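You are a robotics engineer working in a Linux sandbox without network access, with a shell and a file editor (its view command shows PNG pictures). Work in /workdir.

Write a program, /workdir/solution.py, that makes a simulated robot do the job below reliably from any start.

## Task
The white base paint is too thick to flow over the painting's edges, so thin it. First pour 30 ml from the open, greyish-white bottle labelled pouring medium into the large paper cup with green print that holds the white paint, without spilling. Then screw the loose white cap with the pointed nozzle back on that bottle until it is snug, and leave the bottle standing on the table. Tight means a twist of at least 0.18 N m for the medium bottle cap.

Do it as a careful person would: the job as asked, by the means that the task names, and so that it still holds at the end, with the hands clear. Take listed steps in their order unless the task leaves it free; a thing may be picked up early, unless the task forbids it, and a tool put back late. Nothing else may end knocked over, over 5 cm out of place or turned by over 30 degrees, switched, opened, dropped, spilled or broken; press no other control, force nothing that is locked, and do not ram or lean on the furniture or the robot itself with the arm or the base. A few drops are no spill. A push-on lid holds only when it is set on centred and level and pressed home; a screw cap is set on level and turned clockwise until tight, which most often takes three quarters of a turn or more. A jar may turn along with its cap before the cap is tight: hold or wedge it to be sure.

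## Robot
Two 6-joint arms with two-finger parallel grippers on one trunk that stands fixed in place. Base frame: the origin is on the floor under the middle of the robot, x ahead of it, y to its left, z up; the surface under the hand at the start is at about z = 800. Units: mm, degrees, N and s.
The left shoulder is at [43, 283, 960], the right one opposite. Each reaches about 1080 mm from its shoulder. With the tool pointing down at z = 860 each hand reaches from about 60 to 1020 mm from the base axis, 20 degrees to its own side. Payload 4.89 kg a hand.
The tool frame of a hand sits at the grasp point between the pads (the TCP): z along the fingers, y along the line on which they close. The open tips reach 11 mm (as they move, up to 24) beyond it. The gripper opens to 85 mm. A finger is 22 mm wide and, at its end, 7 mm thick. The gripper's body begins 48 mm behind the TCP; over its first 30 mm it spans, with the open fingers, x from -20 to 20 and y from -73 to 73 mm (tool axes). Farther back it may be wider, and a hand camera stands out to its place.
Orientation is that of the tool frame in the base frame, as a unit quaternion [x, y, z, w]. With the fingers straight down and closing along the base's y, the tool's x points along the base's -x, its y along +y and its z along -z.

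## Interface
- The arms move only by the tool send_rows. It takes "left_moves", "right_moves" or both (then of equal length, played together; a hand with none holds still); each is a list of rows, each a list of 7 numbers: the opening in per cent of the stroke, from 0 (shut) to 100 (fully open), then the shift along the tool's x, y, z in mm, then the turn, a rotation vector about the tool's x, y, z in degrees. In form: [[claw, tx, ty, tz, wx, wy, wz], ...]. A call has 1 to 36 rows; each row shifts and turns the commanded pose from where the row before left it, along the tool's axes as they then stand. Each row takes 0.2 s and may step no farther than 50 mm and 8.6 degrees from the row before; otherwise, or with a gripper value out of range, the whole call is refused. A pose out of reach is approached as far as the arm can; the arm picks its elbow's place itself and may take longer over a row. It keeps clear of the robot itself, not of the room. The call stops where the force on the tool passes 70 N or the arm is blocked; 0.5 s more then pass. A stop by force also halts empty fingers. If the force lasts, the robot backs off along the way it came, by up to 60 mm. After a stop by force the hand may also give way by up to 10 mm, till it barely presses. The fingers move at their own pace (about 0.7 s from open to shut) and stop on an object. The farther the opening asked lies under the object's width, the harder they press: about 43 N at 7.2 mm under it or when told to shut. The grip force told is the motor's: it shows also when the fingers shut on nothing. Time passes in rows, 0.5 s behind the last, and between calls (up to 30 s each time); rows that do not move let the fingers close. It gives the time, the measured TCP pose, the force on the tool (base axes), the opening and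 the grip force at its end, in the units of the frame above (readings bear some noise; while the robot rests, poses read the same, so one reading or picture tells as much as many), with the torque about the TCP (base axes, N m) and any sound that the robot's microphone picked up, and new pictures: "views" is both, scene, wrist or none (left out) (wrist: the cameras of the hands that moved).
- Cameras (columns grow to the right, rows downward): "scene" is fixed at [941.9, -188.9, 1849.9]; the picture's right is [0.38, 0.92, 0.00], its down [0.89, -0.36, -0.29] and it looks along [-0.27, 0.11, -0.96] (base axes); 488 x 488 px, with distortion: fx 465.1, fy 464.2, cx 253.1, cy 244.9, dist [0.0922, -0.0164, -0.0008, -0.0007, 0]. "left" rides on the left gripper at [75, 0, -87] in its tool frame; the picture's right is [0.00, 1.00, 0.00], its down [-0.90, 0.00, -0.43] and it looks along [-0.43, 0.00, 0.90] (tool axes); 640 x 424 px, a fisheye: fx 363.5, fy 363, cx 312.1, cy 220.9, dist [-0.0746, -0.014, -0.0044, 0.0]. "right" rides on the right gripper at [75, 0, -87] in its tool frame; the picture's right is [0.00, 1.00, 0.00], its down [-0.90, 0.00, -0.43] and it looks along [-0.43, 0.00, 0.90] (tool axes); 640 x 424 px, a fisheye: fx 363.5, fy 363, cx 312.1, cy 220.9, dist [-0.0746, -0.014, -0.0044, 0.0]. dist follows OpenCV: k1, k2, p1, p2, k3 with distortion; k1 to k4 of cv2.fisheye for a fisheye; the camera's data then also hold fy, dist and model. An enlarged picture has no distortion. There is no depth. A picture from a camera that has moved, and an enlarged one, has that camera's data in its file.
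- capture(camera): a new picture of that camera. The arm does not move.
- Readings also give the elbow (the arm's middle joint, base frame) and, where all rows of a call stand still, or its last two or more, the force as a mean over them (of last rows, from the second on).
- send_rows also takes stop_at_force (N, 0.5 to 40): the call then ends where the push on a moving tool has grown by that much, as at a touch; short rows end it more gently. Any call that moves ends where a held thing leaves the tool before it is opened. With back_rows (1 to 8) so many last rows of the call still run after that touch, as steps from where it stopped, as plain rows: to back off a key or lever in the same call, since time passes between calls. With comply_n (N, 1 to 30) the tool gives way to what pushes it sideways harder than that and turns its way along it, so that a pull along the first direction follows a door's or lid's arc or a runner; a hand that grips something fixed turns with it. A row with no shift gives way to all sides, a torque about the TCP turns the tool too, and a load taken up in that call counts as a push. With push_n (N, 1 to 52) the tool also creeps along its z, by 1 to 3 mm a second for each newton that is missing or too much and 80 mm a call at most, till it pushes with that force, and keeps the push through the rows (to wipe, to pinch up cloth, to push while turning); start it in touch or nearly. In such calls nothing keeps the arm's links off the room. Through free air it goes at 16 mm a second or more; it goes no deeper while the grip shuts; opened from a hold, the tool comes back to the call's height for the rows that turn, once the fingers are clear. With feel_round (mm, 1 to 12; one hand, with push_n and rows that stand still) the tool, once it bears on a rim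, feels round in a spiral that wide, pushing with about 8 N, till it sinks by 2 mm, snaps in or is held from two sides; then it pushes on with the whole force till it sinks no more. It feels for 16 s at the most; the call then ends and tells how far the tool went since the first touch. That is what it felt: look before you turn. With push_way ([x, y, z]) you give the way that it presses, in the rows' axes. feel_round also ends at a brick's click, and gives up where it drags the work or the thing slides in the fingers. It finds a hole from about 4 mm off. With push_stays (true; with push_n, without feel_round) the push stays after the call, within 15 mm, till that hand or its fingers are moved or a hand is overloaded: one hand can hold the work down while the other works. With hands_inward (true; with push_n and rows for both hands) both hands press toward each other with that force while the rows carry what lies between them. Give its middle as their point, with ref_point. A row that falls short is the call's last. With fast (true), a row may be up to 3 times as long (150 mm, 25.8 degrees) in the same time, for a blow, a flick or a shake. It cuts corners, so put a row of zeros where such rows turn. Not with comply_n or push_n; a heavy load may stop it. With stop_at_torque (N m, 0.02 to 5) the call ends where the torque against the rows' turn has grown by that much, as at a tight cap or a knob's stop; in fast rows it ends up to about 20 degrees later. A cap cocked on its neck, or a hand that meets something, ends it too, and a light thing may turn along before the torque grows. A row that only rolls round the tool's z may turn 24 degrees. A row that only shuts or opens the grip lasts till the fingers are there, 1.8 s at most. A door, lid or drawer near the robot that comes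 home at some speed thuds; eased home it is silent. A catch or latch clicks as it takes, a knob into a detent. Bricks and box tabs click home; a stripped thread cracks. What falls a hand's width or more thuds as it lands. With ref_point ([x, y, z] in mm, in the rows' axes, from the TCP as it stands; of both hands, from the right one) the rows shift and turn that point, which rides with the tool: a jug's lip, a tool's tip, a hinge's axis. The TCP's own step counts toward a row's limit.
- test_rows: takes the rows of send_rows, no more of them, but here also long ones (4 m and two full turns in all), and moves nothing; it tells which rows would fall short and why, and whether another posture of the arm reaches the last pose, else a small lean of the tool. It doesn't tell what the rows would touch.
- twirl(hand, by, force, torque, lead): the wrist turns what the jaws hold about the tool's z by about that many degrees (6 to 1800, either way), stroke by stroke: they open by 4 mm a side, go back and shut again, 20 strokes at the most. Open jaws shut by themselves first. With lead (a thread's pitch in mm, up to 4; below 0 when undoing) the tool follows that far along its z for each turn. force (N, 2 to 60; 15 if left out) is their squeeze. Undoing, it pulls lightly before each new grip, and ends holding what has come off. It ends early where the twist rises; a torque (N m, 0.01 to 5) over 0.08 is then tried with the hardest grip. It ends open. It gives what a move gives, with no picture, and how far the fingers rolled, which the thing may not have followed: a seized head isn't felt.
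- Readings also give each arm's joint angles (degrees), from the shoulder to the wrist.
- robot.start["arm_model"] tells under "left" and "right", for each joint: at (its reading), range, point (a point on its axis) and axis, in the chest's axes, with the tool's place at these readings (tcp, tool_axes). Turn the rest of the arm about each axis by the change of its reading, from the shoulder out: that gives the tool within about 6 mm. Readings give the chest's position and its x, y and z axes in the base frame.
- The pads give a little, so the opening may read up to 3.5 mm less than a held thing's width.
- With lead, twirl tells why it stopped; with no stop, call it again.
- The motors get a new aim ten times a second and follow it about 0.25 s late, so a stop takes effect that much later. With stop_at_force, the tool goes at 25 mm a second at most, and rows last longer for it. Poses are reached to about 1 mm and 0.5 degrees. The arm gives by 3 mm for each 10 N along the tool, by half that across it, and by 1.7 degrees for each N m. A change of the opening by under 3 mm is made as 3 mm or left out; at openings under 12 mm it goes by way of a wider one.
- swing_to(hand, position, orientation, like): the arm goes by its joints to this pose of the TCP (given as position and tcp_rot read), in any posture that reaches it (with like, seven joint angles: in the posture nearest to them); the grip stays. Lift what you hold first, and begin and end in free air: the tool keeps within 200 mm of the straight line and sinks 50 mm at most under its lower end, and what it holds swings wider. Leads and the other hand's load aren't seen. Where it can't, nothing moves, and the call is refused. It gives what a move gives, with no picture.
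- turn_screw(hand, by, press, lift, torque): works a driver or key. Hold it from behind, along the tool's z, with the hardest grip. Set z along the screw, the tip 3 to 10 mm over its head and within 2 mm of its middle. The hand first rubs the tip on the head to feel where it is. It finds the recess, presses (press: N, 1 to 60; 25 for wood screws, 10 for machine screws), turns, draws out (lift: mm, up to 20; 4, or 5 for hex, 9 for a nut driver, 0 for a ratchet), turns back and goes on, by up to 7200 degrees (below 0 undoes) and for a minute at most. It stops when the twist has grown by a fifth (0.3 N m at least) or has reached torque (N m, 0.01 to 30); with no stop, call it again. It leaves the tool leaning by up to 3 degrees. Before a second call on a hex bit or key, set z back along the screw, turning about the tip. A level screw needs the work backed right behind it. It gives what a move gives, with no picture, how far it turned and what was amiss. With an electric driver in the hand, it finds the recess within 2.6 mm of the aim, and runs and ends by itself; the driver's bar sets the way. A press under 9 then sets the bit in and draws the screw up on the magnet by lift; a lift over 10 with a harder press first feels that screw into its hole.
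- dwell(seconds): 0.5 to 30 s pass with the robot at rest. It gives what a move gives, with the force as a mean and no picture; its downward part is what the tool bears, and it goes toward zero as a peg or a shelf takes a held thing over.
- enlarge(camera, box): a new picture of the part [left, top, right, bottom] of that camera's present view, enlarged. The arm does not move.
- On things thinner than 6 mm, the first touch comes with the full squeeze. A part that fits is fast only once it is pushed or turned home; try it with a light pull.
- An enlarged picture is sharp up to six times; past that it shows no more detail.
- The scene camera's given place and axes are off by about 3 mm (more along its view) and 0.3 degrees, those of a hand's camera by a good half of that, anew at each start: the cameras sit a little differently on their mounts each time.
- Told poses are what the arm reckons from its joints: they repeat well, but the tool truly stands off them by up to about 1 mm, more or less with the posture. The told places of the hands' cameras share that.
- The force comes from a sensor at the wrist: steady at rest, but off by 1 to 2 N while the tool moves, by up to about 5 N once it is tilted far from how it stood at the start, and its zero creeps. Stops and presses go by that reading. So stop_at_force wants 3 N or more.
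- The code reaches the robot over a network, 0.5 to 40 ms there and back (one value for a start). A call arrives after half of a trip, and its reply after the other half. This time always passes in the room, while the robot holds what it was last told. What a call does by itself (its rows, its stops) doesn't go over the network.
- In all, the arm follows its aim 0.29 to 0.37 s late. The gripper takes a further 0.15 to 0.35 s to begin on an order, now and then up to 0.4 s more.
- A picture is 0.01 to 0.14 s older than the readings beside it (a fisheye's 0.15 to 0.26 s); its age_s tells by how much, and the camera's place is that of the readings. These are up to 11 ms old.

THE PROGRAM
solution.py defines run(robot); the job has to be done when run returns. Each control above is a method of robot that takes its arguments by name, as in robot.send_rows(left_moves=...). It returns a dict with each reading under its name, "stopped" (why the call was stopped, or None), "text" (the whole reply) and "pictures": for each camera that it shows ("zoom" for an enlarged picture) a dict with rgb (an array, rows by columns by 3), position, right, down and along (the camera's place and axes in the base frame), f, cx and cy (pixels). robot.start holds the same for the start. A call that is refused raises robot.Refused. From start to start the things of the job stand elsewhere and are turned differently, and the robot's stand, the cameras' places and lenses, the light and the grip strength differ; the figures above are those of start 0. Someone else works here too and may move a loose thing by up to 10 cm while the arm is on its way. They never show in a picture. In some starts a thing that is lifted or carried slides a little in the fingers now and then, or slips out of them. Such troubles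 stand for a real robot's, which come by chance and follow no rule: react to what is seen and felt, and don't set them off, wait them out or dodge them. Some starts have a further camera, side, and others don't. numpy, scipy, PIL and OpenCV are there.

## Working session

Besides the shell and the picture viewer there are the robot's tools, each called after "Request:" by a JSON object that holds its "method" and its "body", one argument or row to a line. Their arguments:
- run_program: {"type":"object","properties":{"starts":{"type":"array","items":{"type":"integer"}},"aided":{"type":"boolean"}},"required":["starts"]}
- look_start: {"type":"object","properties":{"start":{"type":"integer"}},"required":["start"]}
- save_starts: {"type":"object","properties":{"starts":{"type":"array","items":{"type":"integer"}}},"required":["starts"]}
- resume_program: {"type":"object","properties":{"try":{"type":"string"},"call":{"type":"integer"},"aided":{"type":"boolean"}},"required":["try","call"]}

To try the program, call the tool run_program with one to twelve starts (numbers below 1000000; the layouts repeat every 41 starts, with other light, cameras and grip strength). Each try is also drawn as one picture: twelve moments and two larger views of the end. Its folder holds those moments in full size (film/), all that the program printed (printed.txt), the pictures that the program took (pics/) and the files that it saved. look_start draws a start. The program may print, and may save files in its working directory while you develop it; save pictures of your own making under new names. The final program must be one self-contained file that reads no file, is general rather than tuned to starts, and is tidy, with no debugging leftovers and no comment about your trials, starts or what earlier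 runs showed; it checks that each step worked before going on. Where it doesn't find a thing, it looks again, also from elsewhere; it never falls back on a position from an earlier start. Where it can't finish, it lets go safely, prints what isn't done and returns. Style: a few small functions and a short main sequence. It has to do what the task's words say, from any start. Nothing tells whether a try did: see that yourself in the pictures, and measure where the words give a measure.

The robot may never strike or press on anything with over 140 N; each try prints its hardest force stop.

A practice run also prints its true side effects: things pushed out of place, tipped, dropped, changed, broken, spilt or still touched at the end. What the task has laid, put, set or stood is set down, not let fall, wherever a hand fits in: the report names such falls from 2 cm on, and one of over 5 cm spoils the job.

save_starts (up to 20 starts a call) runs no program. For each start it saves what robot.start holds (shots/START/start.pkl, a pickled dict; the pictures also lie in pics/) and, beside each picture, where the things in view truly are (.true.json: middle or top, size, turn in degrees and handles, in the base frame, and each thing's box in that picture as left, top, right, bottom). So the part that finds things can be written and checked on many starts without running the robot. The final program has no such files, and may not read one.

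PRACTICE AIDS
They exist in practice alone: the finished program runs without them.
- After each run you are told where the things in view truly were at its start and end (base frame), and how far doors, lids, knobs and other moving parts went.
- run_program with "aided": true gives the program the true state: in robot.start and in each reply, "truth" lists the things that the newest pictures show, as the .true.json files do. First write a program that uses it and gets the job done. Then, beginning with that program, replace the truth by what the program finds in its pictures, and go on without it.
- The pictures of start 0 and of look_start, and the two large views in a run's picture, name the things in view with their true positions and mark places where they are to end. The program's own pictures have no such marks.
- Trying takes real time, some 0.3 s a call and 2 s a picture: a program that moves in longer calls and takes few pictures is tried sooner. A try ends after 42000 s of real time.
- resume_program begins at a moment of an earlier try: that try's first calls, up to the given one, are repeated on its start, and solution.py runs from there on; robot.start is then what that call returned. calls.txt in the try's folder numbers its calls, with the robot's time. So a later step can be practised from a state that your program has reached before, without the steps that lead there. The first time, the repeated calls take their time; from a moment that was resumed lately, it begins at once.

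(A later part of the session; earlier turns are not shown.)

Request:
{"method": "run_program", "body": {
  "starts": [22,34],
  "aided": true
}}

```text
start 22: the program ran to its end; ended at 301 s after 181 calls; force stops 0; side effects: none; picture: runs/029_start22/film.png
truly, at the start (base frame, mm): pouring medium bottle middle [989.0, -61.0, 880.0], turned -29.0 degrees; large white paint cup middle [857.0, -96.0, 842.0], turned 179.0 degrees; airbrush middle [560.0, 209.0, 806.0], turned 82.0 degrees; pressure knob middle [769.0, -352.0, 968.0], turned to 120.0 degrees (shut 0.0, open 240.0); medium bottle cap middle [700.0, 70.0, 823.0], turned -90.0 degrees; air hose middle [541.0, -265.0, 804.0]; turquoise paint bottle cap middle [400.0, -580.0, 944.0], turned -68.0 degrees; painting spatula middle [674.0, -25.0, 807.0], turned -9.0 degrees; wet painting middle [768.0, 321.0, 826.0], turned -96.0 degrees; yellow paint bottle cap middle [290.0, -580.0, 944.0], turned -89.0 degrees; small empty cup middle [250.0, -310.0, 827.0], turned -90.0 degrees; kitchen scale middle [325.0, -440.0, 809.0], turned -90.0 degrees; bleed valve middle [769.0, -352.0, 864.0], slid to -0.0 (shut 0.0, open 4.0); crumpled paper towel middle [643.0, -121.0, 808.0]; turquoise paint bottle middle [400.0, -580.0, 874.0], turned -68.0 degrees
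truly, at the end (base frame, mm): pouring medium bottle middle [439.0, 201.0, 880.0], turned 48.0 degrees; large white paint cup middle [857.0, -96.0, 842.0], turned 179.0 degrees; turquoise paint bottle cap middle [400.0, -580.0, 944.0], turned -68.0 degrees; medium bottle cap middle [439.0, 201.0, 972.0], turned -43.0 degrees; yellow paint bottle cap middle [290.0, -580.0, 944.0], turned -89.0 degrees; air hose middle [541.0, -265.0, 804.0]; small empty cup middle [250.0, -310.0, 827.0], turned -90.0 degrees; pressure knob middle [769.0, -352.0, 968.0], turned to 120.0 degrees (shut 0.0, open 240.0); kitchen scale middle [325.0, -440.0, 809.0], turned -90.0 degrees; turquoise paint bottle middle [400.0, -580.0, 874.0], turned -68.0 degrees; navy paint cup middle [632.0, 563.0, 827.0], turned -90.0 degrees; salmon paint cup middle [597.0, 650.0, 827.0], turned -90.0 degrees; yellow paint bottle middle [290.0, -580.0, 874.0], turned -89.0 degrees; kitchen scale tare button middle [239.0, -495.0, 819.0], slid to -0.0 (shut 0.0, open 2.0)
truly, parts that move: pressure knob turns from 0 (shut) to 240 (open) degrees: 120 at the start, 120 to 120 on the way, 120 at the end; bleed valve slides from 0 (shut) to 4 (open) mm: -0 at the start, -0 to -0 on the way, -0 at the end; kitchen scale tare button slides from 0 (shut) to 2 (open) mm: -0 at the start, -0 to -0 on the way, -0 at the end; first leg lock turns from 0 (shut) to 70 (open) degrees: -0 at the start, -0 to -0 on the way, -0 at the end; first tripod leg slides from 0 (shut) to 180 (open) mm: -0 at the start, -0 to -0 on the way, -0 at the end; airbrush trigger slides from 0 (shut) to 4 (open) mm: -0 at the start, -0 to -0 on the way, -0 at the end; compressor switch turns from 14 (shut) to -14 (open) degrees: 14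 at the start, 14 to 14 on the way, 14 at the end

start 34: the program ran to its end; ended at 228 s after 145 calls; force stops 0; side effects: none; picture: runs/029_start34/film.png
truly, at the start (base frame, mm): pouring medium bottle middle [948.0, -30.0, 880.0], turned 158.0 degrees; large white paint cup middle [842.0, -30.0, 842.0], turned -172.0 degrees; airbrush middle [560.0, 209.0, 806.0], turned 82.0 degrees; pressure knob middle [769.0, -352.0, 968.0], turned to 120.0 degrees (shut 0.0, open 240.0); air hose middle [541.0, -266.0, 804.0]; wet painting middle [768.0, 321.0, 826.0], turned -96.0 degrees; crumpled paper towel middle [643.0, -121.0, 808.0]; medium bottle cap middle [700.0, 70.0, 823.0], turned -90.0 degrees; bleed valve middle [769.0, -352.0, 864.0], slid to -0.0 (shut 0.0, open 4.0)
truly, at the end (base frame, mm): pouring medium bottle middle [437.0, 202.0, 880.0], turned -132.0 degrees; large white paint cup middle [842.0, -30.0, 842.0], turned -172.0 degrees; turquoise paint bottle cap middle [400.0, -580.0, 944.0], turned -68.0 degrees; medium bottle cap middle [437.0, 202.0, 972.0], turned -38.0 degrees; yellow paint bottle cap middle [290.0, -580.0, 944.0], turned -89.0 degrees; air hose middle [541.0, -266.0, 804.0]; small empty cup middle [250.0, -310.0, 827.0], turned -90.0 degrees; pressure knob middle [769.0, -352.0, 968.0], turned to 120.0 degrees (shut 0.0, open 240.0); kitchen scale middle [325.0, -440.0, 809.0], turned -90.0 degrees; turquoise paint bottle middle [400.0, -580.0, 874.0], turned -68.0 degrees; navy paint cup middle [632.0, 563.0, 827.0], turned -90.0 degrees; salmon paint cup middle [597.0, 650.0, 827.0], turned -90.0 degrees; yellow paint bottle middle [290.0, -580.0, 874.0], turned -89.0 degrees;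 kitchen scale tare button middle [239.0, -495.0, 819.0], slid to -0.0 (shut 0.0, open 2.0)
truly, parts that move: pressure knob turns from 0 (shut) to 240 (open) degrees: 120 at the start, 120 to 120 on the way, 120 at the end; bleed valve slides from 0 (shut) to 4 (open) mm: -0 at the start, -0 to -0 on the way, -0 at the end; kitchen scale tare button slides from 0 (shut) to 2 (open) mm: -0 at the start, -0 to -0 on the way, -0 at the end; first leg lock turns from 0 (shut) to 70 (open) degrees: -0 at the start, -0 to -0 on the way, -0 at the end; first tripod leg slides from 0 (shut) to 180 (open) mm: -0 at the start, -0 to -0 on the way, -0 at the end; airbrush trigger slides from 0 (shut) to 4 (open) mm: -0 at the start, -0 to -0 on the way, -0 at the end; compressor switch turns from 14 (shut) to -14 (open) degrees: 14 at the start, 14 to 14 on the way, 14 at the end
```

```bash
cd /workdir; tail -n 5 runs/029*/log.txt | cut -c1-130; grep -h Trying runs/029*/log.txt
```

```text
==> runs/029_start22/log.txt <==
#174 twirl STOPPED the twist at the wrist rose to the torque asked for
#174 [twirl 246.0 148.70000000000005
#179 fit cap s 1.68 at [443.4 204.6 949. ] moved 7 err [4.4 3.6] cam z 1162
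Poured 0 ml; the cap is tight.
END {'pouring medium bottle': ([439.0, 201.0, 880.0], 0, [800.0, 960.0]), 'large white paint cup': ([857.0, -96.0, 842.0], 0, [800

==> runs/029_start34/log.txt <==
#138 twirl STOPPED the twist at the wrist rose to the torque asked for
#138 [twirl 245.0 149.20000000000005
#143 fit cap s 1.69 at [436.8 200.9 949. ] moved 4 err [-0.2 -1.1] cam z 1162
Poured 0 ml; the cap is tight.
END {'pouring medium bottle': ([437.0, 202.0, 880.0], 0, [800.0, 960.0]), 'large white paint cup': ([842.0, -30.0, 842.0], 0, [800
Trying again: the cap did not go over the neck
```

View /workdir/runs/028_start82006/film.png

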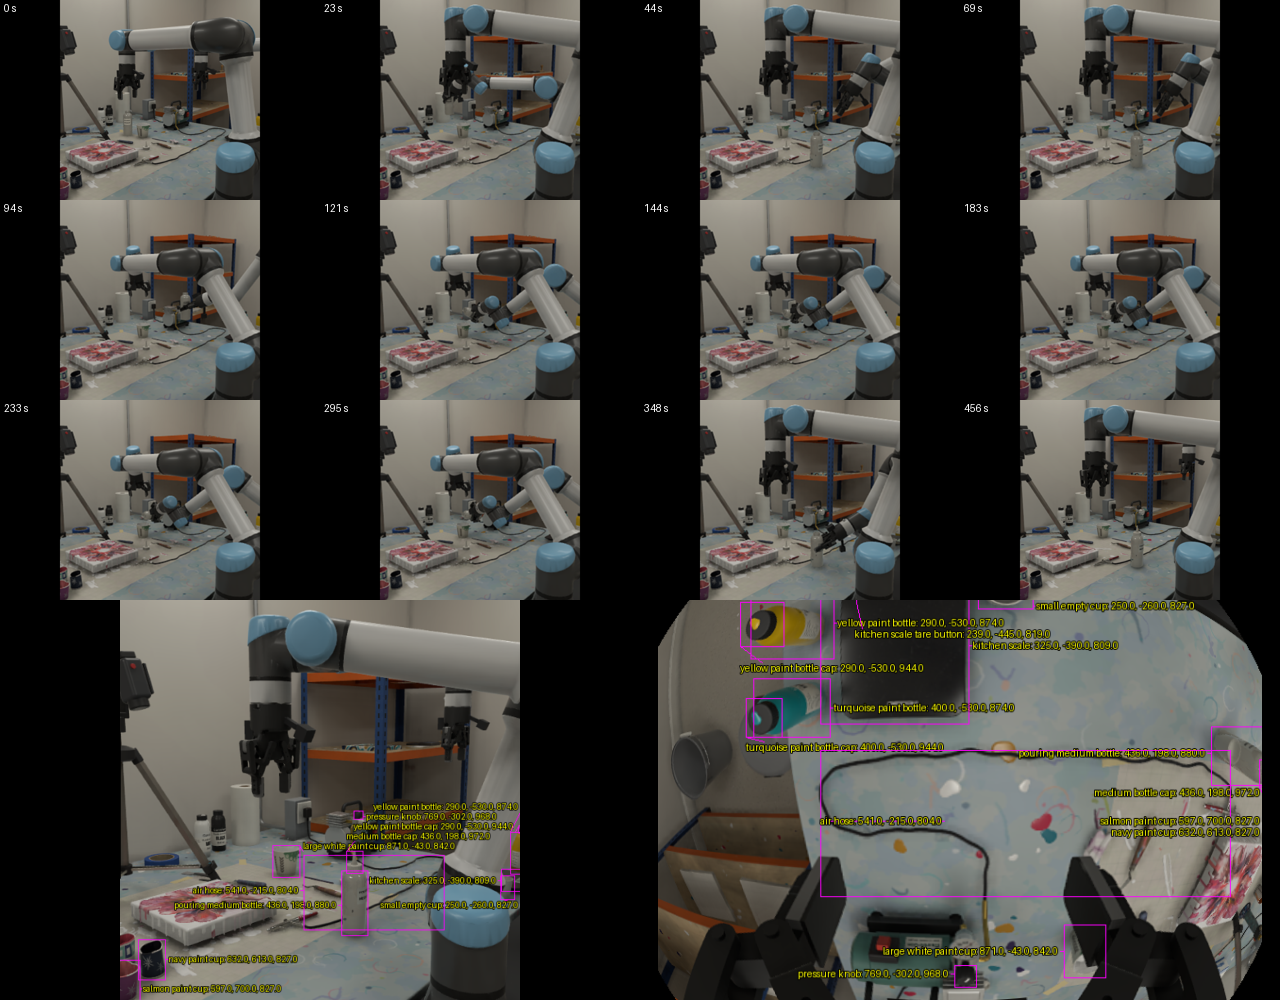

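```bash
cd /workdir; ls; cat dev/clean.sh; wc -l dev/main.py; cat runs/029_start34/log.txt | tail -60
```

```text
__pycache__
dev
pics
runs
shots
solution.py
start0
v
#!/bin/bash
cd /workdir; grep -v '^\s*note(' dev/main.py | sed 's/ or SHORT//' > solution.py; python3 -m py_compile solution.py && grep -c 'note\|SHORT' solution.py
663 dev/main.py
#14 fit bottle s 0.35 at [912.2 122.1 800. ] moved 0 err [-35.8 152.1] cam z 1828
#15 fit bottle s 0.38 at [1007.8 -264.4  800. ] moved 2 err [  59.8 -234.4] cam z 1828
#16 fit bottle s 0.28 at [ 772.8 -362.   800. ] moved 1 err [-175.2 -332. ] cam z 1828
#19 fit bottle s 0.76 at [942.6 -28.6 800. ] moved 9 err [-5.4  1.4] cam z 1098
#22 fit bottle s 0.30 at [944.6 -27.9 800. ] moved 2 err [-3.4  2.1] cam z 961
#26 fit bottle s 0.74 at [942.7 -28.6 800. ] moved 0 err [-5.3  1.4] cam z 1099
#29 t26 INHAND bottle [ 0.6 -1.4 15.1] tilt 0 open 57.7
#30 t29 INHAND bottle [ 2.5 -0.7 14.3] tilt 1 open 56.8
#31 hold s 0.78 [93.   7.5 47.5] was [90.5  3.  47. ] err [-0.4  0.7 -0.7] tilt 0 1 u 0.42 CHANGE
#33 hold s 0.74 [97.5  8.5 50. ] was [93.   7.5 47.5] err [ 0.4  0.5 -4.8] tilt 3 1 u 0.66 
#34 t40 INHAND bottle [ 6.3 -0.7 19.5] tilt 1 open 56.0
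#35 hold s 0.94 [100.    8.   48.5] was [93.   7.5 47.5] err [-0.2  0.7 -1.3] tilt 1 1 u 0.75 CHANGE
#41 fit bottle s 0.82 at [438.  201.1 800. ] moved 2 err [-4.   0.1] cam z 1099
#43 fit bottle s 0.71 at [440.5 202.7 800. ] moved 3 err [-1.5  1.7] cam z 869
#45 t57 INHAND bottle [-14.2  -1.1  -2.2] tilt 0 open 56.0
#47 hold s 0.65 [68.   4.  25.5] was [66.  0. 25.] err [-0.1  0.8 -1.5] tilt 1 0 u 0.41 CHANGE
#59 fit cup s 1.26 at [844.5 -34.  800. ] moved 2 err [ 2.5 -4. ] cam z 1828
#60 fit cup s 0.56 at [ 546.2 -163.2  800. ] moved 1 err [-295.8 -133.2] cam z 1828
#61 fit cup s 0.28 at [ 408.6 -162.   800. ] moved 1 err [-433.4 -132. ] cam z 1828
#62 fit cup s 0.28 at [698.3 394.3 800. ] moved 2 err [-143.7  424.3] cam z 1828
#63 fit cup s 0.37 at [ 866.5 -382.   800. ] moved 8 err [  24.5 -352. ] cam z 1828
#66 fit cup s 0.96 at [842.1 -30.8 800. ] moved 4 err [ 0.1 -0.8] cam z 1138
#67 hold s 0.69 [68.5  5.  26.5] was [68.   4.  25.5] err [ 0.9  0.4 -2.9] tilt 1 1 u 0.69 
#68 fit cup s 0.96 at [841.9 -30.8 800. ] moved 0 err [-0.1 -0.8] cam z 1138
#70 hold s 0.74 [68.5  4.  26. ] was [68.   4.  25.5] err [-0.7  0.4 -2.1] tilt 2 2 u 0.74 
#71 fit cup s 1.06 at [842.1 -30.8 800. ] moved 0 err [ 0.1 -0.8] cam z 1138
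#73 hold s 0.66 [69.   5.5 26. ] was [68.   4.  25.5] err [ 1.   1.  -2.5] tilt 25 25 u 0.61 
#74 fit cup s 1.07 at [842.  -30.8 800. ] moved 0 err [ 0.  -0.8] cam z 1138
#76 fit cup s 1.12 at [842.  -30.9 800. ] moved 0 err [ 0.  -0.9] cam z 1138
#77 hold s 0.72 [67.5  3.  26. ] was [68.   4.  25.5] err [-0.9  0.3 -0.4] tilt 55 55 u 0.71 
#80 fit cup s 1.14 at [842.  -30.9 800. ] moved 0 err [ 0.  -0.9] cam z 1138
#80 vol 0.2 cup 842.10 -30.80 spots -9.0
#80 65.0:0.2
#82 t101 INHAND bottle [-6.8 -0.1 -1.6] tilt 2 open 56.0
#82 final -0.1
#85 hold s 0.65 [75.   1.  28.5] was [68.   4.  25.5] err [ 0.1  0.1 -1.8] tilt 3 2 u 0.48 CHANGE
#86 t112 INHAND bottle [-3.4 -1.2 -1.7] tilt 0 open 56.0
#87 hold s 0.69 [78.   0.5 29. ] was [75.   1.  28.5] err [ 0.3  1.2 -1.8] tilt 1 0 u 0.52 CHANGE
#89 hold s 0.75 [77.5 -0.5 29.5] was [78.   0.5 29. ] err [-0.9  0.3 -1.2] tilt 1 1 u 0.77 
#95 fit bottle s 0.80 at [433.5 199.5 800. ] moved 7 err [-3.5 -0.5] cam z 1098
#97 fit bottle s 0.71 at [436.9 202.8 800. ] moved 5 err [-0.1  2.8] cam z 868
#99 t133 INHAND bottle [-13.5  -0.6  -2.8] tilt 0 open 56.0
#111 fit cap s 1.57 at [703.   64.2 800. ] moved 1 err [ 3.  -5.8] cam z 1828
#112 fit cap s 0.55 at [925.2 134.4 800. ] moved 2 err [225.2  64.4] cam z 1828
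#113 fit cap s 0.49 at [1033. -315.  800.] moved 2 err [ 333. -385.] cam z 1828
#114 fit cap s 0.47 at [653.8 278.4 800. ] moved 2 err [-46.2 208.4] cam z 1828
#115 fit cap s 0.50 at [ 849.8 -270.3  800. ] moved 2 err [ 149.8 -340.3] cam z 1828
#118 fit cap s 1.57 at [700.2  69.1 800. ] moved 6 err [ 0.2 -0.9] cam z 1106
#120 fit cap s 1.49 at [700.6  69.7 800. ] moved 1 err [ 0.6 -0.3] cam z 1018
#123 t154 INHAND cap [0.5 0.2 1.1] tilt 0 open 36.7
#125 fit mouth s 0.85 at [436.1 200.6 960. ] moved 3 err [ 0.1 -0.4] cam z 1131
#126 fit cap s 0.96 at [ 444.5  188.6 1018.5] moved 2 err [ 1.5 -2.4] cam z 1131
#131 touch 159.8 None
#135 touch 151.3 on
#138 t211 MOVED medium bottle cap [437. 202. 975.] -> [437. 201. 972.] tilt 0 L [437.2, 200.8, 976.2] [436.7, 201.3, 974.2] R [433.8, 199.3, 866.8] [433.9, 199.4, 866.6]
#138 twirl STOPPED the twist at the wrist rose to the torque asked for
#138 [twirl 245.0 149.20000000000005
#143 fit cap s 1.69 at [436.8 200.9 949. ] moved 4 err [-0.2 -1.1] cam z 1162
Poured 0 ml; the cap is tight.
END {'pouring medium bottle': ([437.0, 202.0, 880.0], 0, [800.0, 960.0]), 'large white paint cup': ([842.0, -30.0, 842.0], 0, [800.0, 884.0]), 'medium bottle cap': ([437.0, 202.0, 972.0], 0, [948.0, 995.0])}
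```

```bash
cd /workdir; sed -n 1,340p dev/main.py
```

```text
"""Pour 30 ml of pouring medium into the cup of white paint, then screw the cap back on the bottle.

Lengths are in mm, angles in degrees, volumes in ml. A thing's place is the middle of its foot.
"""
from collections import namedtuple

import cv2
import numpy as np
from scipy.spatial.transform import Rotation

DOSE = 30.0
TWIST = 0.3                                 # N m, with a margin over what counts as tight
TABLE = 800.0
UP = np.array([0.0, 0.0, 1.0])
WORK_AREA = np.array([760.0, 0.0, TABLE])   # middle of the part of the table that is searched
BENCH = np.array([440.0, 200.0, TABLE])     # where both hands can work on the bottle
LAY_BY = np.array([600.0, -120.0, TABLE])   # over which the held bottle is out of the left arm's way
CARRY = 145.0                               # the carried bottle's foot over the table

# A round thing: its convex parts as (radius, height) profiles, the rings that show as edges from above,
# its height, and the least score of a good match.
Shape = namedtuple("Shape", "name solids rings height good")
BOTTLE = Shape("bottle", [[(29.6, 1), (29.6, 128), (26, 141), (16, 149)], [(15.6, 150), (15.6, 160)]],
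               [(15.6, 160), (14.3, 160)], 160, 0.45)
HELD_BOTTLE = Shape("bottle", [[(28.6, 0.5), (29.2, 2), (29.2, 128), (26, 141), (16, 149)],
                               [(14.6, 148), (14.6, 160)]], [], 160, 0.4)
MOUTH = Shape("mouth", [[(29.6, -34), (29.6, -32), (26, -19), (16, -11)], [(14.6, -12.5), (14.6, 0)]],
              [(14.6, 0)], 0, 0.5)
CUP = Shape("cup", [[(30.1, 0), (40.8, 82)]], [(42.4, 83), (40.4, 83)], 84, 0.6)
CAP = Shape("cap", [[(18.5, 0), (18.5, 14), (17.5, 15)], [(4.3, 15), (4.1, 27.5), (2.4, 47)]],
            [(18.2, 14.5)], 47, 0.85)
CUP_FLOOR_RADIUS, CUP_TAPER = 29.5, 0.13
FIRST_SPOTS = 2.5                           # medium that it takes for spots to show on the paint
CAP_HOLD = 25.0                             # TCP above the foot of the held cap
CAP_SEAT = 151.0                            # foot of the loose cap on the standing bottle
CAP_LEAD = 3.5                              # pitch of its thread

# How the bottle sits in the fingers: the TCP's height on it, how far short of its axis the TCP is,
# and how steeply the fingers point towards its foot.
Hold = namedtuple("Hold", "height depth pitch")
SIDE_HOLD = Hold(66.0, 0.0, 25.0)


class Failed(Exception):
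    """A step that could not be done."""


# ---------------------------------------------------------------- geometry

def at(place, height):
    return np.array([place[0], place[1], TABLE + height])


def heading(azimuth):
    return np.array([np.cos(np.radians(azimuth)), np.sin(np.radians(azimuth)), 0.0])


def tool(azimuth, pitch, roll=0.0):
    """Tool axes with the fingers along azimuth, pitched down, and the camera underneath."""
    return Rotation.from_euler("ZYZ", [azimuth, 90 + pitch, roll], degrees=True).as_matrix()


def circle(radius, height):
    a = np.linspace(0, 2 * np.pi, 48, endpoint=False)
    return np.c_[radius * np.cos(a), radius * np.sin(a), np.full(len(a), height)]


def grid(spans, step):
    """Shifts that fill the box of these half sizes."""
    return np.stack(np.meshgrid(*[np.arange(-s, s + step / 2, step) for s in spans]), -1).reshape(-1, 3)


def project(pic, points):
    d = (np.asarray(points, float) - pic["position"]) @ np.c_[pic["right"], pic["down"], pic["along"]]
    r = np.hypot(d[..., 0], d[..., 1]) + 1e-9
    k = pic.get("dist", np.zeros(4))
    t = np.arctan2(r, d[..., 2]) if pic.get("model") == "fisheye" else r / np.maximum(d[..., 2], 1.0)
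    t = t * (1 + k[0] * t ** 2 + k[1] * t ** 4)
    return d[..., :2] * (pic["f"] * t / r)[..., None] + [pic["cx"], pic["cy"]]


def pixels_per_mm(pic, point):
    return np.linalg.norm(np.diff(project(pic, [point, point + pic["right"]]), axis=0))


# ---------------------------------------------------------------- vision

def outline(pic, shape, foot, axes):
    """Points along the edges that the shape would show, with the edges' directions in the picture."""
    loops = [foot + circle(*ring) @ axes.T for ring in shape.rings]
    for solid in shape.solids:
        cloud = foot + np.vstack([circle(*ring) for ring in solid]) @ axes.T
        loops.append(cloud[cv2.convexHull(project(pic, cloud).astype(np.float32), returnPoints=False)[:, 0]])
    points, angles = [], []
    for loop in loops:
        loop = np.vstack([loop, loop[:1]])
        sides = np.diff(project(pic, loop), axis=0)
        run = np.r_[0, np.cumsum(np.linalg.norm(sides, axis=1))]
        s = np.arange(0, run[-1], 3 * pixels_per_mm(pic, foot))
        points.append(np.stack([np.interp(s, run, c) for c in loop.T], 1))
        angles.append(np.arctan2(sides[:, 1], sides[:, 0])[np.searchsorted(run, s, "right") - 1])
    return np.vstack(points), np.concatenate(angles)


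def edge_field(pic, blur):
    """Edge direction at each pixel as a doubled angle, weighted so that contrast hardly matters."""
    blur = max(0.9, blur)
    image = cv2.GaussianBlur(np.sqrt(pic["rgb"].astype(np.float32) + 4), (0, 0), blur)
    gy, gx = np.gradient(image, axis=(0, 1))
    xx, yy, xy = (gx * gx).sum(2), (gy * gy).sum(2), (gx * gy).sum(2)
    power = cv2.GaussianBlur(xx + yy, (0, 0), 2 * blur) + 4 * np.median(xx + yy) + 1e-9
    return np.dstack([yy - xx, -2 * xy]) / power[..., None]


def best_shift(pic, field, shape, foot, shifts, axes=np.eye(3)):
    """Score and place of the shift at which the shape's outline lies best on the picture's edges."""
    points, angles = outline(pic, shape, foot, axes)
    shifts = shifts @ axes.T
    uv = project(pic, points + shifts[:, None]).astype(np.float32)
    seen = cv2.remap(field, uv[..., 0], uv[..., 1], cv2.INTER_LINEAR)
    scores = (seen[..., 0] * np.cos(2 * angles) + seen[..., 1] * np.sin(2 * angles)).mean(1)
    return scores.max(), foot + shifts[scores.argmax()]


def fit(pic, shape, foot, span):
    """Score and place of the best match of the upright shape within span of foot."""
    for step in (1.0, 0.4, 0.1):
        field = edge_field(pic, max(0.4, 0.55 * step) * pixels_per_mm(pic, foot))
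        score, foot = best_shift(pic, field, shape, foot, grid([span, span, 0], step))
        span = 2 * step
    return score, foot


def fit_hold(pic, pose, hold, spans, step):
    """Score and hold that match the picture of the held bottle best, within these spans around the given hold."""
    (tcp, tool_axes), field, found = pose, edge_field(pic, max(1.7, 1.2 * step)), []
    for pitch in hold.pitch + np.arange(-spans.pitch, spans.pitch + step / 2, step):
        axes = tool_axes @ tool(0, pitch).T
        foot = tcp + axes @ [hold.depth, 0, -hold.height]
        score, foot = best_shift(pic, field, HELD_BOTTLE, foot, grid([spans.depth, 5, spans.height], step), axes)
        depth, _, rise = axes.T @ (foot - tcp)
        found.append((score, Hold(-rise, depth, pitch)))
    return max(found)


def inside_cup(pic, cup, along, across, height):
    """The picture's log colours at points in the cup, given as fractions of its radius along and across the view."""
    away = (cup - pic["position"]) * [1, 1, 0]
    away /= np.linalg.norm(away)
    along, across, height = (v[..., None] for v in np.broadcast_arrays(along, across, height))
    points = cup + (along * away + across * np.cross(UP, away)) * (CUP_FLOOR_RADIUS + CUP_TAPER * height) + height * UP
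    uv = project(pic, points).astype(np.float32)
    return np.log(cv2.remap(pic["rgb"].astype(np.float32), uv, None, cv2.INTER_LINEAR) + 5)


def paint_level(pic, cup):
    """Height at which the paint meets the cup's far wall."""
    heights, angles = np.arange(30, 76, 0.05), np.radians(np.arange(-55, 56))
    wall = inside_cup(pic, cup, np.cos(angles), np.sin(angles), heights[:, None]).mean(2)
    line = heights[np.gradient(cv2.GaussianBlur(wall, (0, 0), 1.5, sigmaY=5), axis=0).argmin(axis=0)]
    return np.median(line + line[::-1]) / 2


def spots_rise(before, after, cup, level):
    """How far the yellowish spots of medium that float at this level have risen; None if there are none."""
    def spots(pic, height):
        tint = inside_cup(pic, cup, *np.mgrid[-0.22:0.6:0.012, -0.6:0.6:0.012], height) @ [1.0, 0.0, -2.0]
        tint = cv2.GaussianBlur(tint, (0, 0), 1) - cv2.GaussianBlur(tint, (0, 0), 4)
        return tint / (np.linalg.norm(tint) + 1e-9)

    earlier = spots(before, level)
    match, rise = max(((earlier * spots(after, level + rise)).sum(), rise) for rise in np.arange(-0.5, 7, 0.05))
    return rise if match > 0.8 else None


def cup_volume(level):
    return np.pi * ((CUP_FLOOR_RADIUS + CUP_TAPER * level) ** 3 - CUP_FLOOR_RADIUS ** 3) / (3000 * CUP_TAPER)


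# ---------------------------------------------------------------- cameras and hands

class Camera:
    def __init__(self, robot, name):
        self.robot, self.name = robot, name
        self.lens = robot.start["pictures"][name]

    def view(self):
        return self.lens

    def enlarge(self, point, radius):
        view = self.view()
        size = np.array(view["rgb"].shape[1::-1]) - 1
        half = np.clip(radius * pixels_per_mm(view, point), 12, size.min() / 2)
        middle = np.clip(project(view, point), half, size - half)
        box = [int(v) for v in np.r_[middle - half, middle + half]]
        return self.robot.enlarge(camera=self.name, box=box)["pictures"]["zoom"]

    def match(self, shape, foot, span):
        return fit(self.enlarge(foot + UP * shape.height / 2, 35 + 0.35 * shape.height + span), shape, foot, span)

    def confirm(self, shape, foot, span):
        """The exact place of the shape if it stands within span of foot, else None."""
        score, seen = self.match(shape, foot, span + 3)
        return seen if score > shape.good and np.linalg.norm(seen - foot) < span else None

    def search(self, shape, middle, span):
        """Places within span of middle where the shape may stand, the likeliest first."""
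        half = span / np.ceil(span / 140)
        rough = []
        for tile in middle + grid([span - half, span - half, 0], 2 * half):
            pic = self.enlarge(tile + UP * shape.height / 2, 1.2 * half + 60)
            field = edge_field(pic, 1.2 * pixels_per_mm(pic, tile))
            cells = tile + grid([30 * np.ceil(half / 30 - 1)] * 2 + [0], 60)
            rough += [best_shift(pic, field, shape, foot, grid([30, 30, 0], 2.5)) for foot in cells]
        close = []
        for _, foot in sorted(rough, key=lambda f: -f[0]):
            if len(close) < 5 and all(np.linalg.norm(foot - other) > 20 for _, other in close):
                close.append(self.match(shape, foot, 9))
        return [foot for score, foot in sorted(close, key=lambda f: -f[0]) if score > shape.good]


class Hand(Camera):
    def __init__(self, robot, name, side):
        super().__init__(robot, name)
        self.reply = robot.start
        self.width = 85.0
        self.rest = np.array([430.0, side * 400 + 80, 1180]), tool(0, 90)
        tcp, axes = self.pose()
        self.mount = {k: axes.T @ self.lens[k] for k in ("right", "down", "along")}
        self.mount_place = axes.T @ (self.lens["position"] - tcp)

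    def read(self, key):
        return np.array(self.reply[f"{self.name}_{key}"])

    def pose(self):
        return self.read("position"), Rotation.from_quat(self.read("tcp_rot")).as_matrix()

    def shifted(self, shift):
        tcp, axes = self.pose()
        return tcp + shift, axes

    def height(self):
        return self.pose()[0][2] - TABLE

    def view(self):
        tcp, axes = self.pose()
        return {**self.lens, **{k: axes @ v for k, v in self.mount.items()}, "position": tcp + axes @ self.mount_place}

    def viewpoint(self, point, azimuth, pitch, elevation, distance):
        """The pose in which the camera looks down on point from that elevation and distance."""
        axes, e = tool(azimuth, pitch), np.radians(elevation)
        return point + distance * (np.sin(e) * UP - np.cos(e) * heading(azimuth)) - axes @ self.mount_place, axes

    def rows(self, poses, step, turn):
        (tcp, axes), rows = self.pose(), []
        for goal, goal_axes in poses:
            spin = Rotation.from_matrix(axes.T @ goal_axes).as_rotvec(degrees=True)
            n = int(np.ceil(max(np.linalg.norm(goal - tcp) / step, np.linalg.norm(spin) / turn, 1)))
            for k in range(n):
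                now = axes @ Rotation.from_rotvec(spin * k / n, degrees=True).as_matrix()
                rows.append([float(v) for v in (self.width / 0.85, *now.T @ (goal - tcp) / n, *spin / n)])
            tcp, axes = goal, goal_axes
        return rows

    def reaches(self, *poses):
        return "fall short" not in self.robot.test_rows(**{self.name + "_moves": self.rows(poses, 150, 30)})["text"]

    def move(self, *poses, step=30, turn=7, settle=2, **options):
        """Go through the poses; returns why the move was stopped, if it was."""
        rows = self.rows(poses + poses[-1:] * settle, step, turn)
        for i in range(0, len(rows), 36):
            self.reply = self.robot.send_rows(**{self.name + "_moves": rows[i:i + 36]}, **options)
            if self.reply["stopped"] or "out of reach" in self.reply["text"]:
                return self.reply["stopped"] or "out of reach"
        return None

    def go(self, *poses, **options):
        stopped = self.move(*poses, **options)
        if stopped:
            raise Failed(f"the {self.name} hand was stopped: {stopped}")

    def wait(self, seconds):
        self.reply = self.robot.dwell(seconds=seconds)

    def grip(self, width):
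        self.width = width
        self.move(self.pose(), settle=1)

    def holds(self):
        return self.read("opening") > self.width + 3

    def let_go(self, width, back):
        self.grip(width)
        self.go(self.shifted(-back * self.pose()[1][:, 2]), step=20)


# ---------------------------------------------------------------- finding things

def sightings(hand, shape, hint):
    """Places where the thing may be: at the hint, as the fixed cameras see it, as the hand sees it from above."""
    if hint is not None:
        yield hint
    hand.go(hand.rest)
    for name, lens in sorted(hand.robot.start["pictures"].items(), key=lambda item: item[1]["along"][2]):
        if name not in ("left", "right"):
            yield from Camera(hand.robot, name).search(shape, WORK_AREA, 390)
    for spot in WORK_AREA + [[180, -60, 0], [-20, 60, 0], [-220, 120, 0]]:
        hand.go(hand.viewpoint(spot, 0, 80, 60, 520))
        yield from hand.search(shape, spot, 200)


def find(hand, shape, viewpoint, hint=None):
    """The thing's exact place, with the hand left at the viewpoint from which it was seen."""
    for foot in sightings(hand, shape, hint):
        for _ in range(3):
            if foot is None or not hand.reaches(viewpoint(foot)):
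                break
            hand.go(viewpoint(foot))
            seen = hand.confirm(shape, foot, 14)
            if seen is not None:
                return seen
            foot = next(iter(hand.search(shape, foot, 120)), None)
    raise Failed(f"the {shape.name} was not found")


# ---------------------------------------------------------------- the bottle

def arm_azimuth(place):
    """Direction in which the right arm points when its hand is over place."""
    d = place[:2] - [60, -420]
    return np.degrees(np.arctan2(d[1], d[0]) - np.arcsin(138 / np.linalg.norm(d)))


def upright_pose(place, azimuth, hold, lift=0.0):
    """The right hand's pose with the bottle upright, that far above place."""
    return at(place, hold.height + lift) - hold.depth * heading(azimuth), tool(azimuth, max(hold.pitch, 21))


def find_bottle(right, hint=None):
    return find(right, BOTTLE, lambda foot: right.viewpoint(at(foot, 100), arm_azimuth(foot) - 10, 60, 43, 290), hint)
```

```bash
cd /workdir; sed -n 340,700p dev/main.py
```

```text
    return find(right, BOTTLE, lambda foot: right.viewpoint(at(foot, 100), arm_azimuth(foot) - 10, 60, 43, 290), hint)


def take_bottle(right, foot, azimuth, hold):
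    """If the bottle does not show well from close by, the hand backs off to see that it still stands there."""
    grasp, axes = upright_pose(foot, azimuth, hold)
    above, near = (at(foot, 190) - 120 * heading(azimuth), axes), (grasp - 80 * axes[:, 2], axes)
    right.go(above, near)
    if right.confirm(BOTTLE, foot, 14) is None:
        right.go(above)
        if np.linalg.norm(find_bottle(right, foot) - foot) > 6:
            raise Failed("the bottle was moved")
        right.go(above, near)
    right.go((grasp, axes), step=12)
    right.grip(45)
    if not 54 < right.read("opening") < 62:
        right.let_go(85, 80)
        raise Failed("the bottle is not in the fingers")


def see_hold(right, hold):
    """How the bottle sits in the fingers now; the hold as it was unless another one matches clearly better."""
    if not right.holds():
        right.let_go(85, 60)
        raise Failed("the bottle slipped out of the fingers")
    view = right.robot.capture(camera=right.name)["pictures"][right.name], right.pose()
    unchanged, _ = fit_hold(*view, hold, Hold(0.5, 0.5, 0.5), 0.5)
    _, seen = fit_hold(*view, hold._replace(height=108), Hold(50, 10, 18), 2)
    _, seen = max(fit_hold(*view, guess, Hold(4, 4, 4), 1) for guess in (hold, seen))
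    score, seen = fit_hold(*view, seen, Hold(1, 1, 2), 0.5)
    note("hold", unchanged, score, seen, hold, right.pose())
    return seen if score > max(unchanged + 0.12, HELD_BOTTLE.good) else hold


def stand_bottle(right, place, azimuth, hold):
    """Lower the bottle, which hangs over place, until it meets the table, and let go of it."""
    for _ in range(3):
        hold = see_hold(right, hold)
        right.move(upright_pose(place, azimuth, hold, 35), step=15)
        hold = see_hold(right, hold)
        touched = right.move(upright_pose(place, azimuth, hold, -15), step=4, stop_at_force=5)
        if touched and right.height() < hold.height + 8:
            break
    right.let_go(85, 80)


def lift_bottle(right, foot, azimuth, hold, back=0.0):
    """Returns the hold in the air. A bottle that has slid far in the fingers is put down again."""
    right.move(right.shifted(CARRY * UP - back * heading(azimuth)), step=12)
    seen = see_hold(right, hold)
    if seen.height > hold.height + 20:
        stand_bottle(right, foot, azimuth, seen)
        raise Failed("the bottle slid in the fingers")
    return seen


def carry_bottle(right, place, azimuth, hold):
    right.move(upright_pose(place, azimuth, hold, CARRY), step=25)


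def fetch_bottle(right):
    """Take the bottle as low as the hand's camera clears the cup, and stand it on the bench."""
    foot = find_bottle(right)
    for swing, pitch in ((-28, 47), (-18, 47), (-10, 46), (-5, 44), (0, 42), (0, 39), (0, 36)):
        azimuth = arm_azimuth(foot) + swing
        hold = Hold(CUP.height + 10 - tool(0, pitch)[2] @ [86, 0, -85], 3.0, pitch)
        if right.reaches(upright_pose(foot, azimuth, hold._replace(depth=-6))):
            break
    else:
        raise Failed("the bottle is out of reach")
    take_bottle(right, foot, azimuth, hold)
    hold = lift_bottle(right, foot, azimuth, hold, back=25)
    carry_bottle(right, BENCH, arm_azimuth(BENCH), hold)
    stand_bottle(right, BENCH, arm_azimuth(BENCH), hold)


def hold_from_side(right):
    foot = find_bottle(right, BENCH)
    if np.linalg.norm(foot - BENCH) > 120:
        fetch_bottle(right)
        foot = find_bottle(right, BENCH)
    take_bottle(right, foot, arm_azimuth(foot), SIDE_HOLD)
    return foot


# ---------------------------------------------------------------- pouring

def pouring_pose(cup, hold, tilt):
    """The right hand's pose with the bottle tipped by tilt and its lip over the cup."""
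    pitch = np.interp(tilt, [0, 45], [hold.pitch, 27])
    t, p, h = np.radians([tilt, pitch, hold.pitch])
    roll = np.arccos(np.clip((np.cos(t) - np.sin(h) * np.sin(p)) / (np.cos(h) * np.cos(p)), -1, 1))
    axes = tool(-25, pitch, -np.degrees(roll))
    bottle = axes @ tool(0, hold.pitch).T
    ahead = bottle[:, 2] * [1, 1, 0] / np.sin(t)
    lip = at(cup, CUP.height + np.interp(tilt, [0, 45, 65, 90], [220, 115, 65, 30]))
    lip = lip - ahead * np.interp(tilt, [0, 60], [70, 0]) + UP * max(0, 0.7 * (hold.height - 75))
    mouth = lip - 15.6 * (np.cos(t) * ahead - np.sin(t) * UP)
    return mouth - bottle @ [hold.depth, 0, BOTTLE.height - hold.height], axes


def look_into_cup(left, cup):
    pic = left.enlarge(at(cup, 70), 62)
    score, seen = fit(pic, CUP, cup, 4.5)
    if score < CUP.good or np.linalg.norm(seen - cup) > 4:
        raise Failed("the cup was moved")
    return pic


class Gauge:
    """Tells how much medium is in the cup from the paint's edge or, where that lags, from the floating spots."""

    def __init__(self, left, cup, added):
        self.left, self.cup, self.pic = left, cup, look_into_cup(left, cup)
        self.base = cup_volume(paint_level(self.pic, cup)) - added
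        self.by_spots = max(added, FIRST_SPOTS)

    def added(self):
        before, self.pic = self.pic, look_into_cup(self.left, self.cup)
        level = paint_level(self.pic, self.cup)
        by_edge = cup_volume(level) - self.base
        rise = spots_rise(before, self.pic, self.cup, level)
        note("gauge", self, by_edge, rise)
        if rise is None:
            self.by_spots = max(self.by_spots, by_edge)
            return by_edge
        self.by_spots += cup_volume(level) - cup_volume(level - rise)
        return by_edge if by_edge > self.by_spots - 2 else self.by_spots + 2


class Pouring:
    """Tips out small portions while the left hand's camera watches the cup."""

    def __init__(self, left, right):
        self.left, self.right = left, right
        self.poured, self.peak, self.running = 0.0, 67.0, False
        self.cup, self.hold, self.tilt = None, SIDE_HOLD, 1.0

    def done(self):
        return self.poured > DOSE - 1

    def follow_hold(self):
        """Allow for a slide in the fingers, which may have tipped the bottle farther."""
        before, self.hold = self.hold, see_hold(self.right, self.hold)
        if self.hold.height > 95 or not 12 < self.hold.pitch < 40:
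            raise Failed("the bottle slid in the fingers")
        if self.hold != before:
            self.peak -= 2

    def tip(self, *tilts, **options):
        self.tilt = tilts[-1]
        return self.right.move(*[pouring_pose(self.cup, self.hold, t) for t in tilts], step=20, turn=8, **options)

    def swing(self, tilt):
        return self.tip(*np.linspace(self.tilt, tilt, 2 + int(abs(tilt - self.tilt) / 6))[1:])

    def meter(self):
        """Nod the bottle a little farther each time. The medium gushes once it runs, so each nod is brief."""
        gauge = Gauge(self.left, self.cup, self.poured)
        for _ in range(60):
            self.follow_hold()
            stopped = self.tip(*self.peak - np.array([7, 5, 3, 1.7, 0.8, 0.3, 0, 0, 0, 5, 10]), settle=0)
            self.right.wait(3)
            portion = gauge.added() - self.poured
            self.poured += portion
            note("%.1f:%.1f" % (self.peak, self.poured))
            if self.done() or SHORT:
                return
            if stopped or self.peak > 115:
                raise Failed(f"the bottle cannot be tipped farther: {stopped or 'it ran dry'}")
            self.running |= abs(self.poured) > 1.2
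            wanted = np.clip((DOSE - self.poured) / 3, 1.5, 6)
            self.peak += np.clip((wanted - portion) / 4 + portion / 10, -1.5, 1.2) if self.running else 2.5
        raise Failed("the medium does not run")

    def pour(self):
        left, right = self.left, self.right
        if self.done():
            return
        bench = hold_from_side(right)
        self.hold = lift_bottle(right, bench, arm_azimuth(bench), SIDE_HOLD)
        self.tilt, self.peak = 1.0, self.peak - 2
        try:
            carry_bottle(right, LAY_BY, 0, self.hold)
            self.cup = find(left, CUP, lambda foot: left.viewpoint(at(foot, 70), -60, 65, 52, 340), self.cup)
            for tilt in (2, 25, 55):
                self.follow_hold()
                look_into_cup(left, self.cup)
                if self.swing(tilt):
                    raise Failed("the bottle could not be brought over the cup")
            self.meter()
        finally:
            if self.tilt > 1:
                self.swing(1.0)
            carry_bottle(right, LAY_BY, 0, self.hold)
            note("final", left, self.cup)
            left.move(left.shifted([-100, 100, 60]), left.rest)
            self.hold = see_hold(right, self.hold)
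            carry_bottle(right, bench, arm_azimuth(bench), self.hold)
            stand_bottle(right, bench, arm_azimuth(bench), self.hold)


# ---------------------------------------------------------------- the cap

def take_cap(left):
    """Two looks a quarter turn apart cancel the camera's offset, so the cap ends up on the tool's axis."""
    left.grip(64)
    first = find(left, CAP, lambda foot: (at(foot, 220), tool(-110, 90)))
    axes = tool(-20, 90)
    left.go((at(first, 220), axes), (at(first, 130), axes))
    second = left.confirm(CAP, first, 10)
    if second is None:
        raise Failed("the cap was moved")
    foot = (first + second + np.cross(UP, second - first)) / 2
    left.go((at(foot, 65), axes))
    if not left.move((at(foot, CAP_HOLD), axes), step=5, stop_at_force=6):
        left.grip(28)
    if not 34 < left.read("opening") < 40:
        left.let_go(64, 100)
        raise Failed("the cap is not in the fingers")
    return foot


def aim_cap(left, bottle):
    """Where the TCP sets the held cap on the mouth. Seeing both of them cancels the camera's offset."""
    tcp, mouth = left.pose()[0], at(bottle, BOTTLE.height)
    seen = left.confirm(MOUTH, mouth, 12)
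    score, cap = fit(left.enlarge(tcp - 8 * UP, 40), CAP, tcp - CAP_HOLD * UP, 6)
    return seen + tcp - cap if seen is not None and score > 0.5 else mouth + CAP_HOLD * UP


def over_neck(left):
    """A cap that is over the neck, unlike one that lies on the rim, cannot be moved sideways."""
    tcp, axes = left.pose()
    left.go((tcp + 4 * UP, axes))
    caught = left.move((tcp + 4 * UP + 8 * axes[:, 1], axes), step=1, stop_at_force=5)
    left.go((tcp + 4 * UP, axes), (tcp, axes), step=2)
    note("touch %.1f %s" % (left.height() - CAP_HOLD, caught and "on"))
    return caught and left.holds()


def seat_cap(left, bottle):
    """Lower the held cap over the neck, feeling for it if the cap lands on the rim."""
    azimuth = arm_azimuth(bottle) - 90
    axes = tool(azimuth, 90)
    left.go(left.shifted((245 - left.height()) * UP), (at(bottle, 245) + 15 * heading(azimuth), axes), step=25)
    if not left.holds():
        raise Failed("the cap slipped out of the fingers")
    target = aim_cap(left, bottle)
    left.go((target + 14 * UP, axes), step=12)
    left.move((target - 20 * UP, axes), step=2, stop_at_force=6)
    if not over_neck(left):
        left.move(left.pose(), push_n=8, feel_round=6)
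        if not over_neck(left):
            raise Failed("the cap did not go over the neck")


def screw_cap(left):
    """A cap that binds within half a turn is cocked, not tight: it is taken off again."""
    left.grip(46)
    left.go((at(left.pose()[0], CAP_SEAT + CAP_HOLD), left.pose()[1]))
    left.reply = left.robot.twirl(hand=left.name, by=900, force=20, torque=TWIST, lead=CAP_LEAD)
    note("[twirl", left.reply["fingers rolled"], left.height() - CAP_HOLD)
    if "rose to the torque" not in str(left.reply["stopped"]) or left.reply["fingers rolled"] < 160:
        left.reply = left.robot.twirl(hand=left.name, by=-900, force=30, lead=-CAP_LEAD)
        left.grip(28)
        raise Failed("the cap did not screw down")


def put_cap_back(left, home):
    if not left.move(left.shifted(20 * UP), step=4, stop_at_force=12):
        left.move(left.shifted(40 * UP), (at(home, 245), tool(-20, 90)), (at(home, 60), tool(-20, 90)))
        left.move((at(home, CAP_HOLD - 4), tool(-20, 90)), step=4, stop_at_force=5)


def put_cap_on(left, bottle):
    home = take_cap(left)
    try:
        seat_cap(left, bottle)
        screw_cap(left)
    except Failed:
        if left.holds():
            put_cap_back(left, home)
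        raise
    finally:
        left.let_go(64, 100)


def cap_bottle(left, right):
    bottle = persist(hold_from_side, right)
    try:
        persist(put_cap_on, left, bottle)
    finally:
        right.let_go(85, 80)
    if left.confirm(CAP._replace(good=0.5), at(bottle, CAP_SEAT - 2), 12) is None:
        raise Failed("the capped bottle is not seen standing")


# ---------------------------------------------------------------- the job

def persist(step, *args):
    """Give a step five tries; each one looks at things anew."""
    for tries_left in range(4, -1, -1):
        try:
            return step(*args)
        except Failed as failure:
            if not tries_left:
                raise
            print("Trying again:", failure)


def run(robot):
    left, right = Hand(robot, "left", 1), Hand(robot, "right", -1)
    pouring = Pouring(left, right)
    try:
        left.go(left.rest)
        persist(fetch_bottle, right)
        persist(pouring.pour)
        cap_bottle(left, right)
        print(f"Poured {pouring.poured:.0f} ml; the cap is tight.")
    except (Failed, robot.Refused) as failure:
        print(f"Not done: {failure}. Poured {pouring.poured:.0f} of {DOSE:.0f} ml; the cap is not known to be tight.")
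    for hand in (left, right):
        hand.move(hand.shifted(max(0, 300 - hand.height()) * UP), hand.rest)
```

```bash
cd /workdir; for d in runs/029_*; do echo == $d; grep -v "fit \|hold s" $d/printed.txt | tail -20; grep -n "touch\|Trying\|fit mouth\|fit cap s . *.*cam z 11[23]" $d/log.txt; done; ls runs | tail -15
```

```text
== runs/029_start22
51:#120 fit mouth s 0.79 at [438.6 207.  960. ] moved 7 err [0.6 7. ] cam z 1132
52:#121 fit cap s 0.78 at [ 453.7  191.6 1019.2] moved 5 err [3.7 2.6] cam z 1132
53:#126 touch 155.6 None
54:#130 touch 155.6 None
56:Trying again: the cap did not go over the neck
66:#161 fit mouth s 0.78 at [438.7 207.6 960. ] moved 8 err [0.7 6.6] cam z 1131
67:#162 fit cap s 0.94 at [ 451.1  192.9 1019.2] moved 5 err [2.1 3.9] cam z 1131
68:#167 touch 158.7 None
69:#171 touch 149.5 on
== runs/029_start34
53:#125 fit mouth s 0.85 at [436.1 200.6 960. ] moved 3 err [ 0.1 -0.4] cam z 1131
54:#126 fit cap s 0.96 at [ 444.5  188.6 1018.5] moved 2 err [ 1.5 -2.4] cam z 1131
55:#131 touch 159.8 None
56:#135 touch 151.3 on
026_start33
027_start33
027_start34
028_start1230
028_start123008
028_start12303
028_start20504
028_start40
028_start410013
028_start41005
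028_start4101
028_start82006
028_start8202
029_start22
029_start34
```

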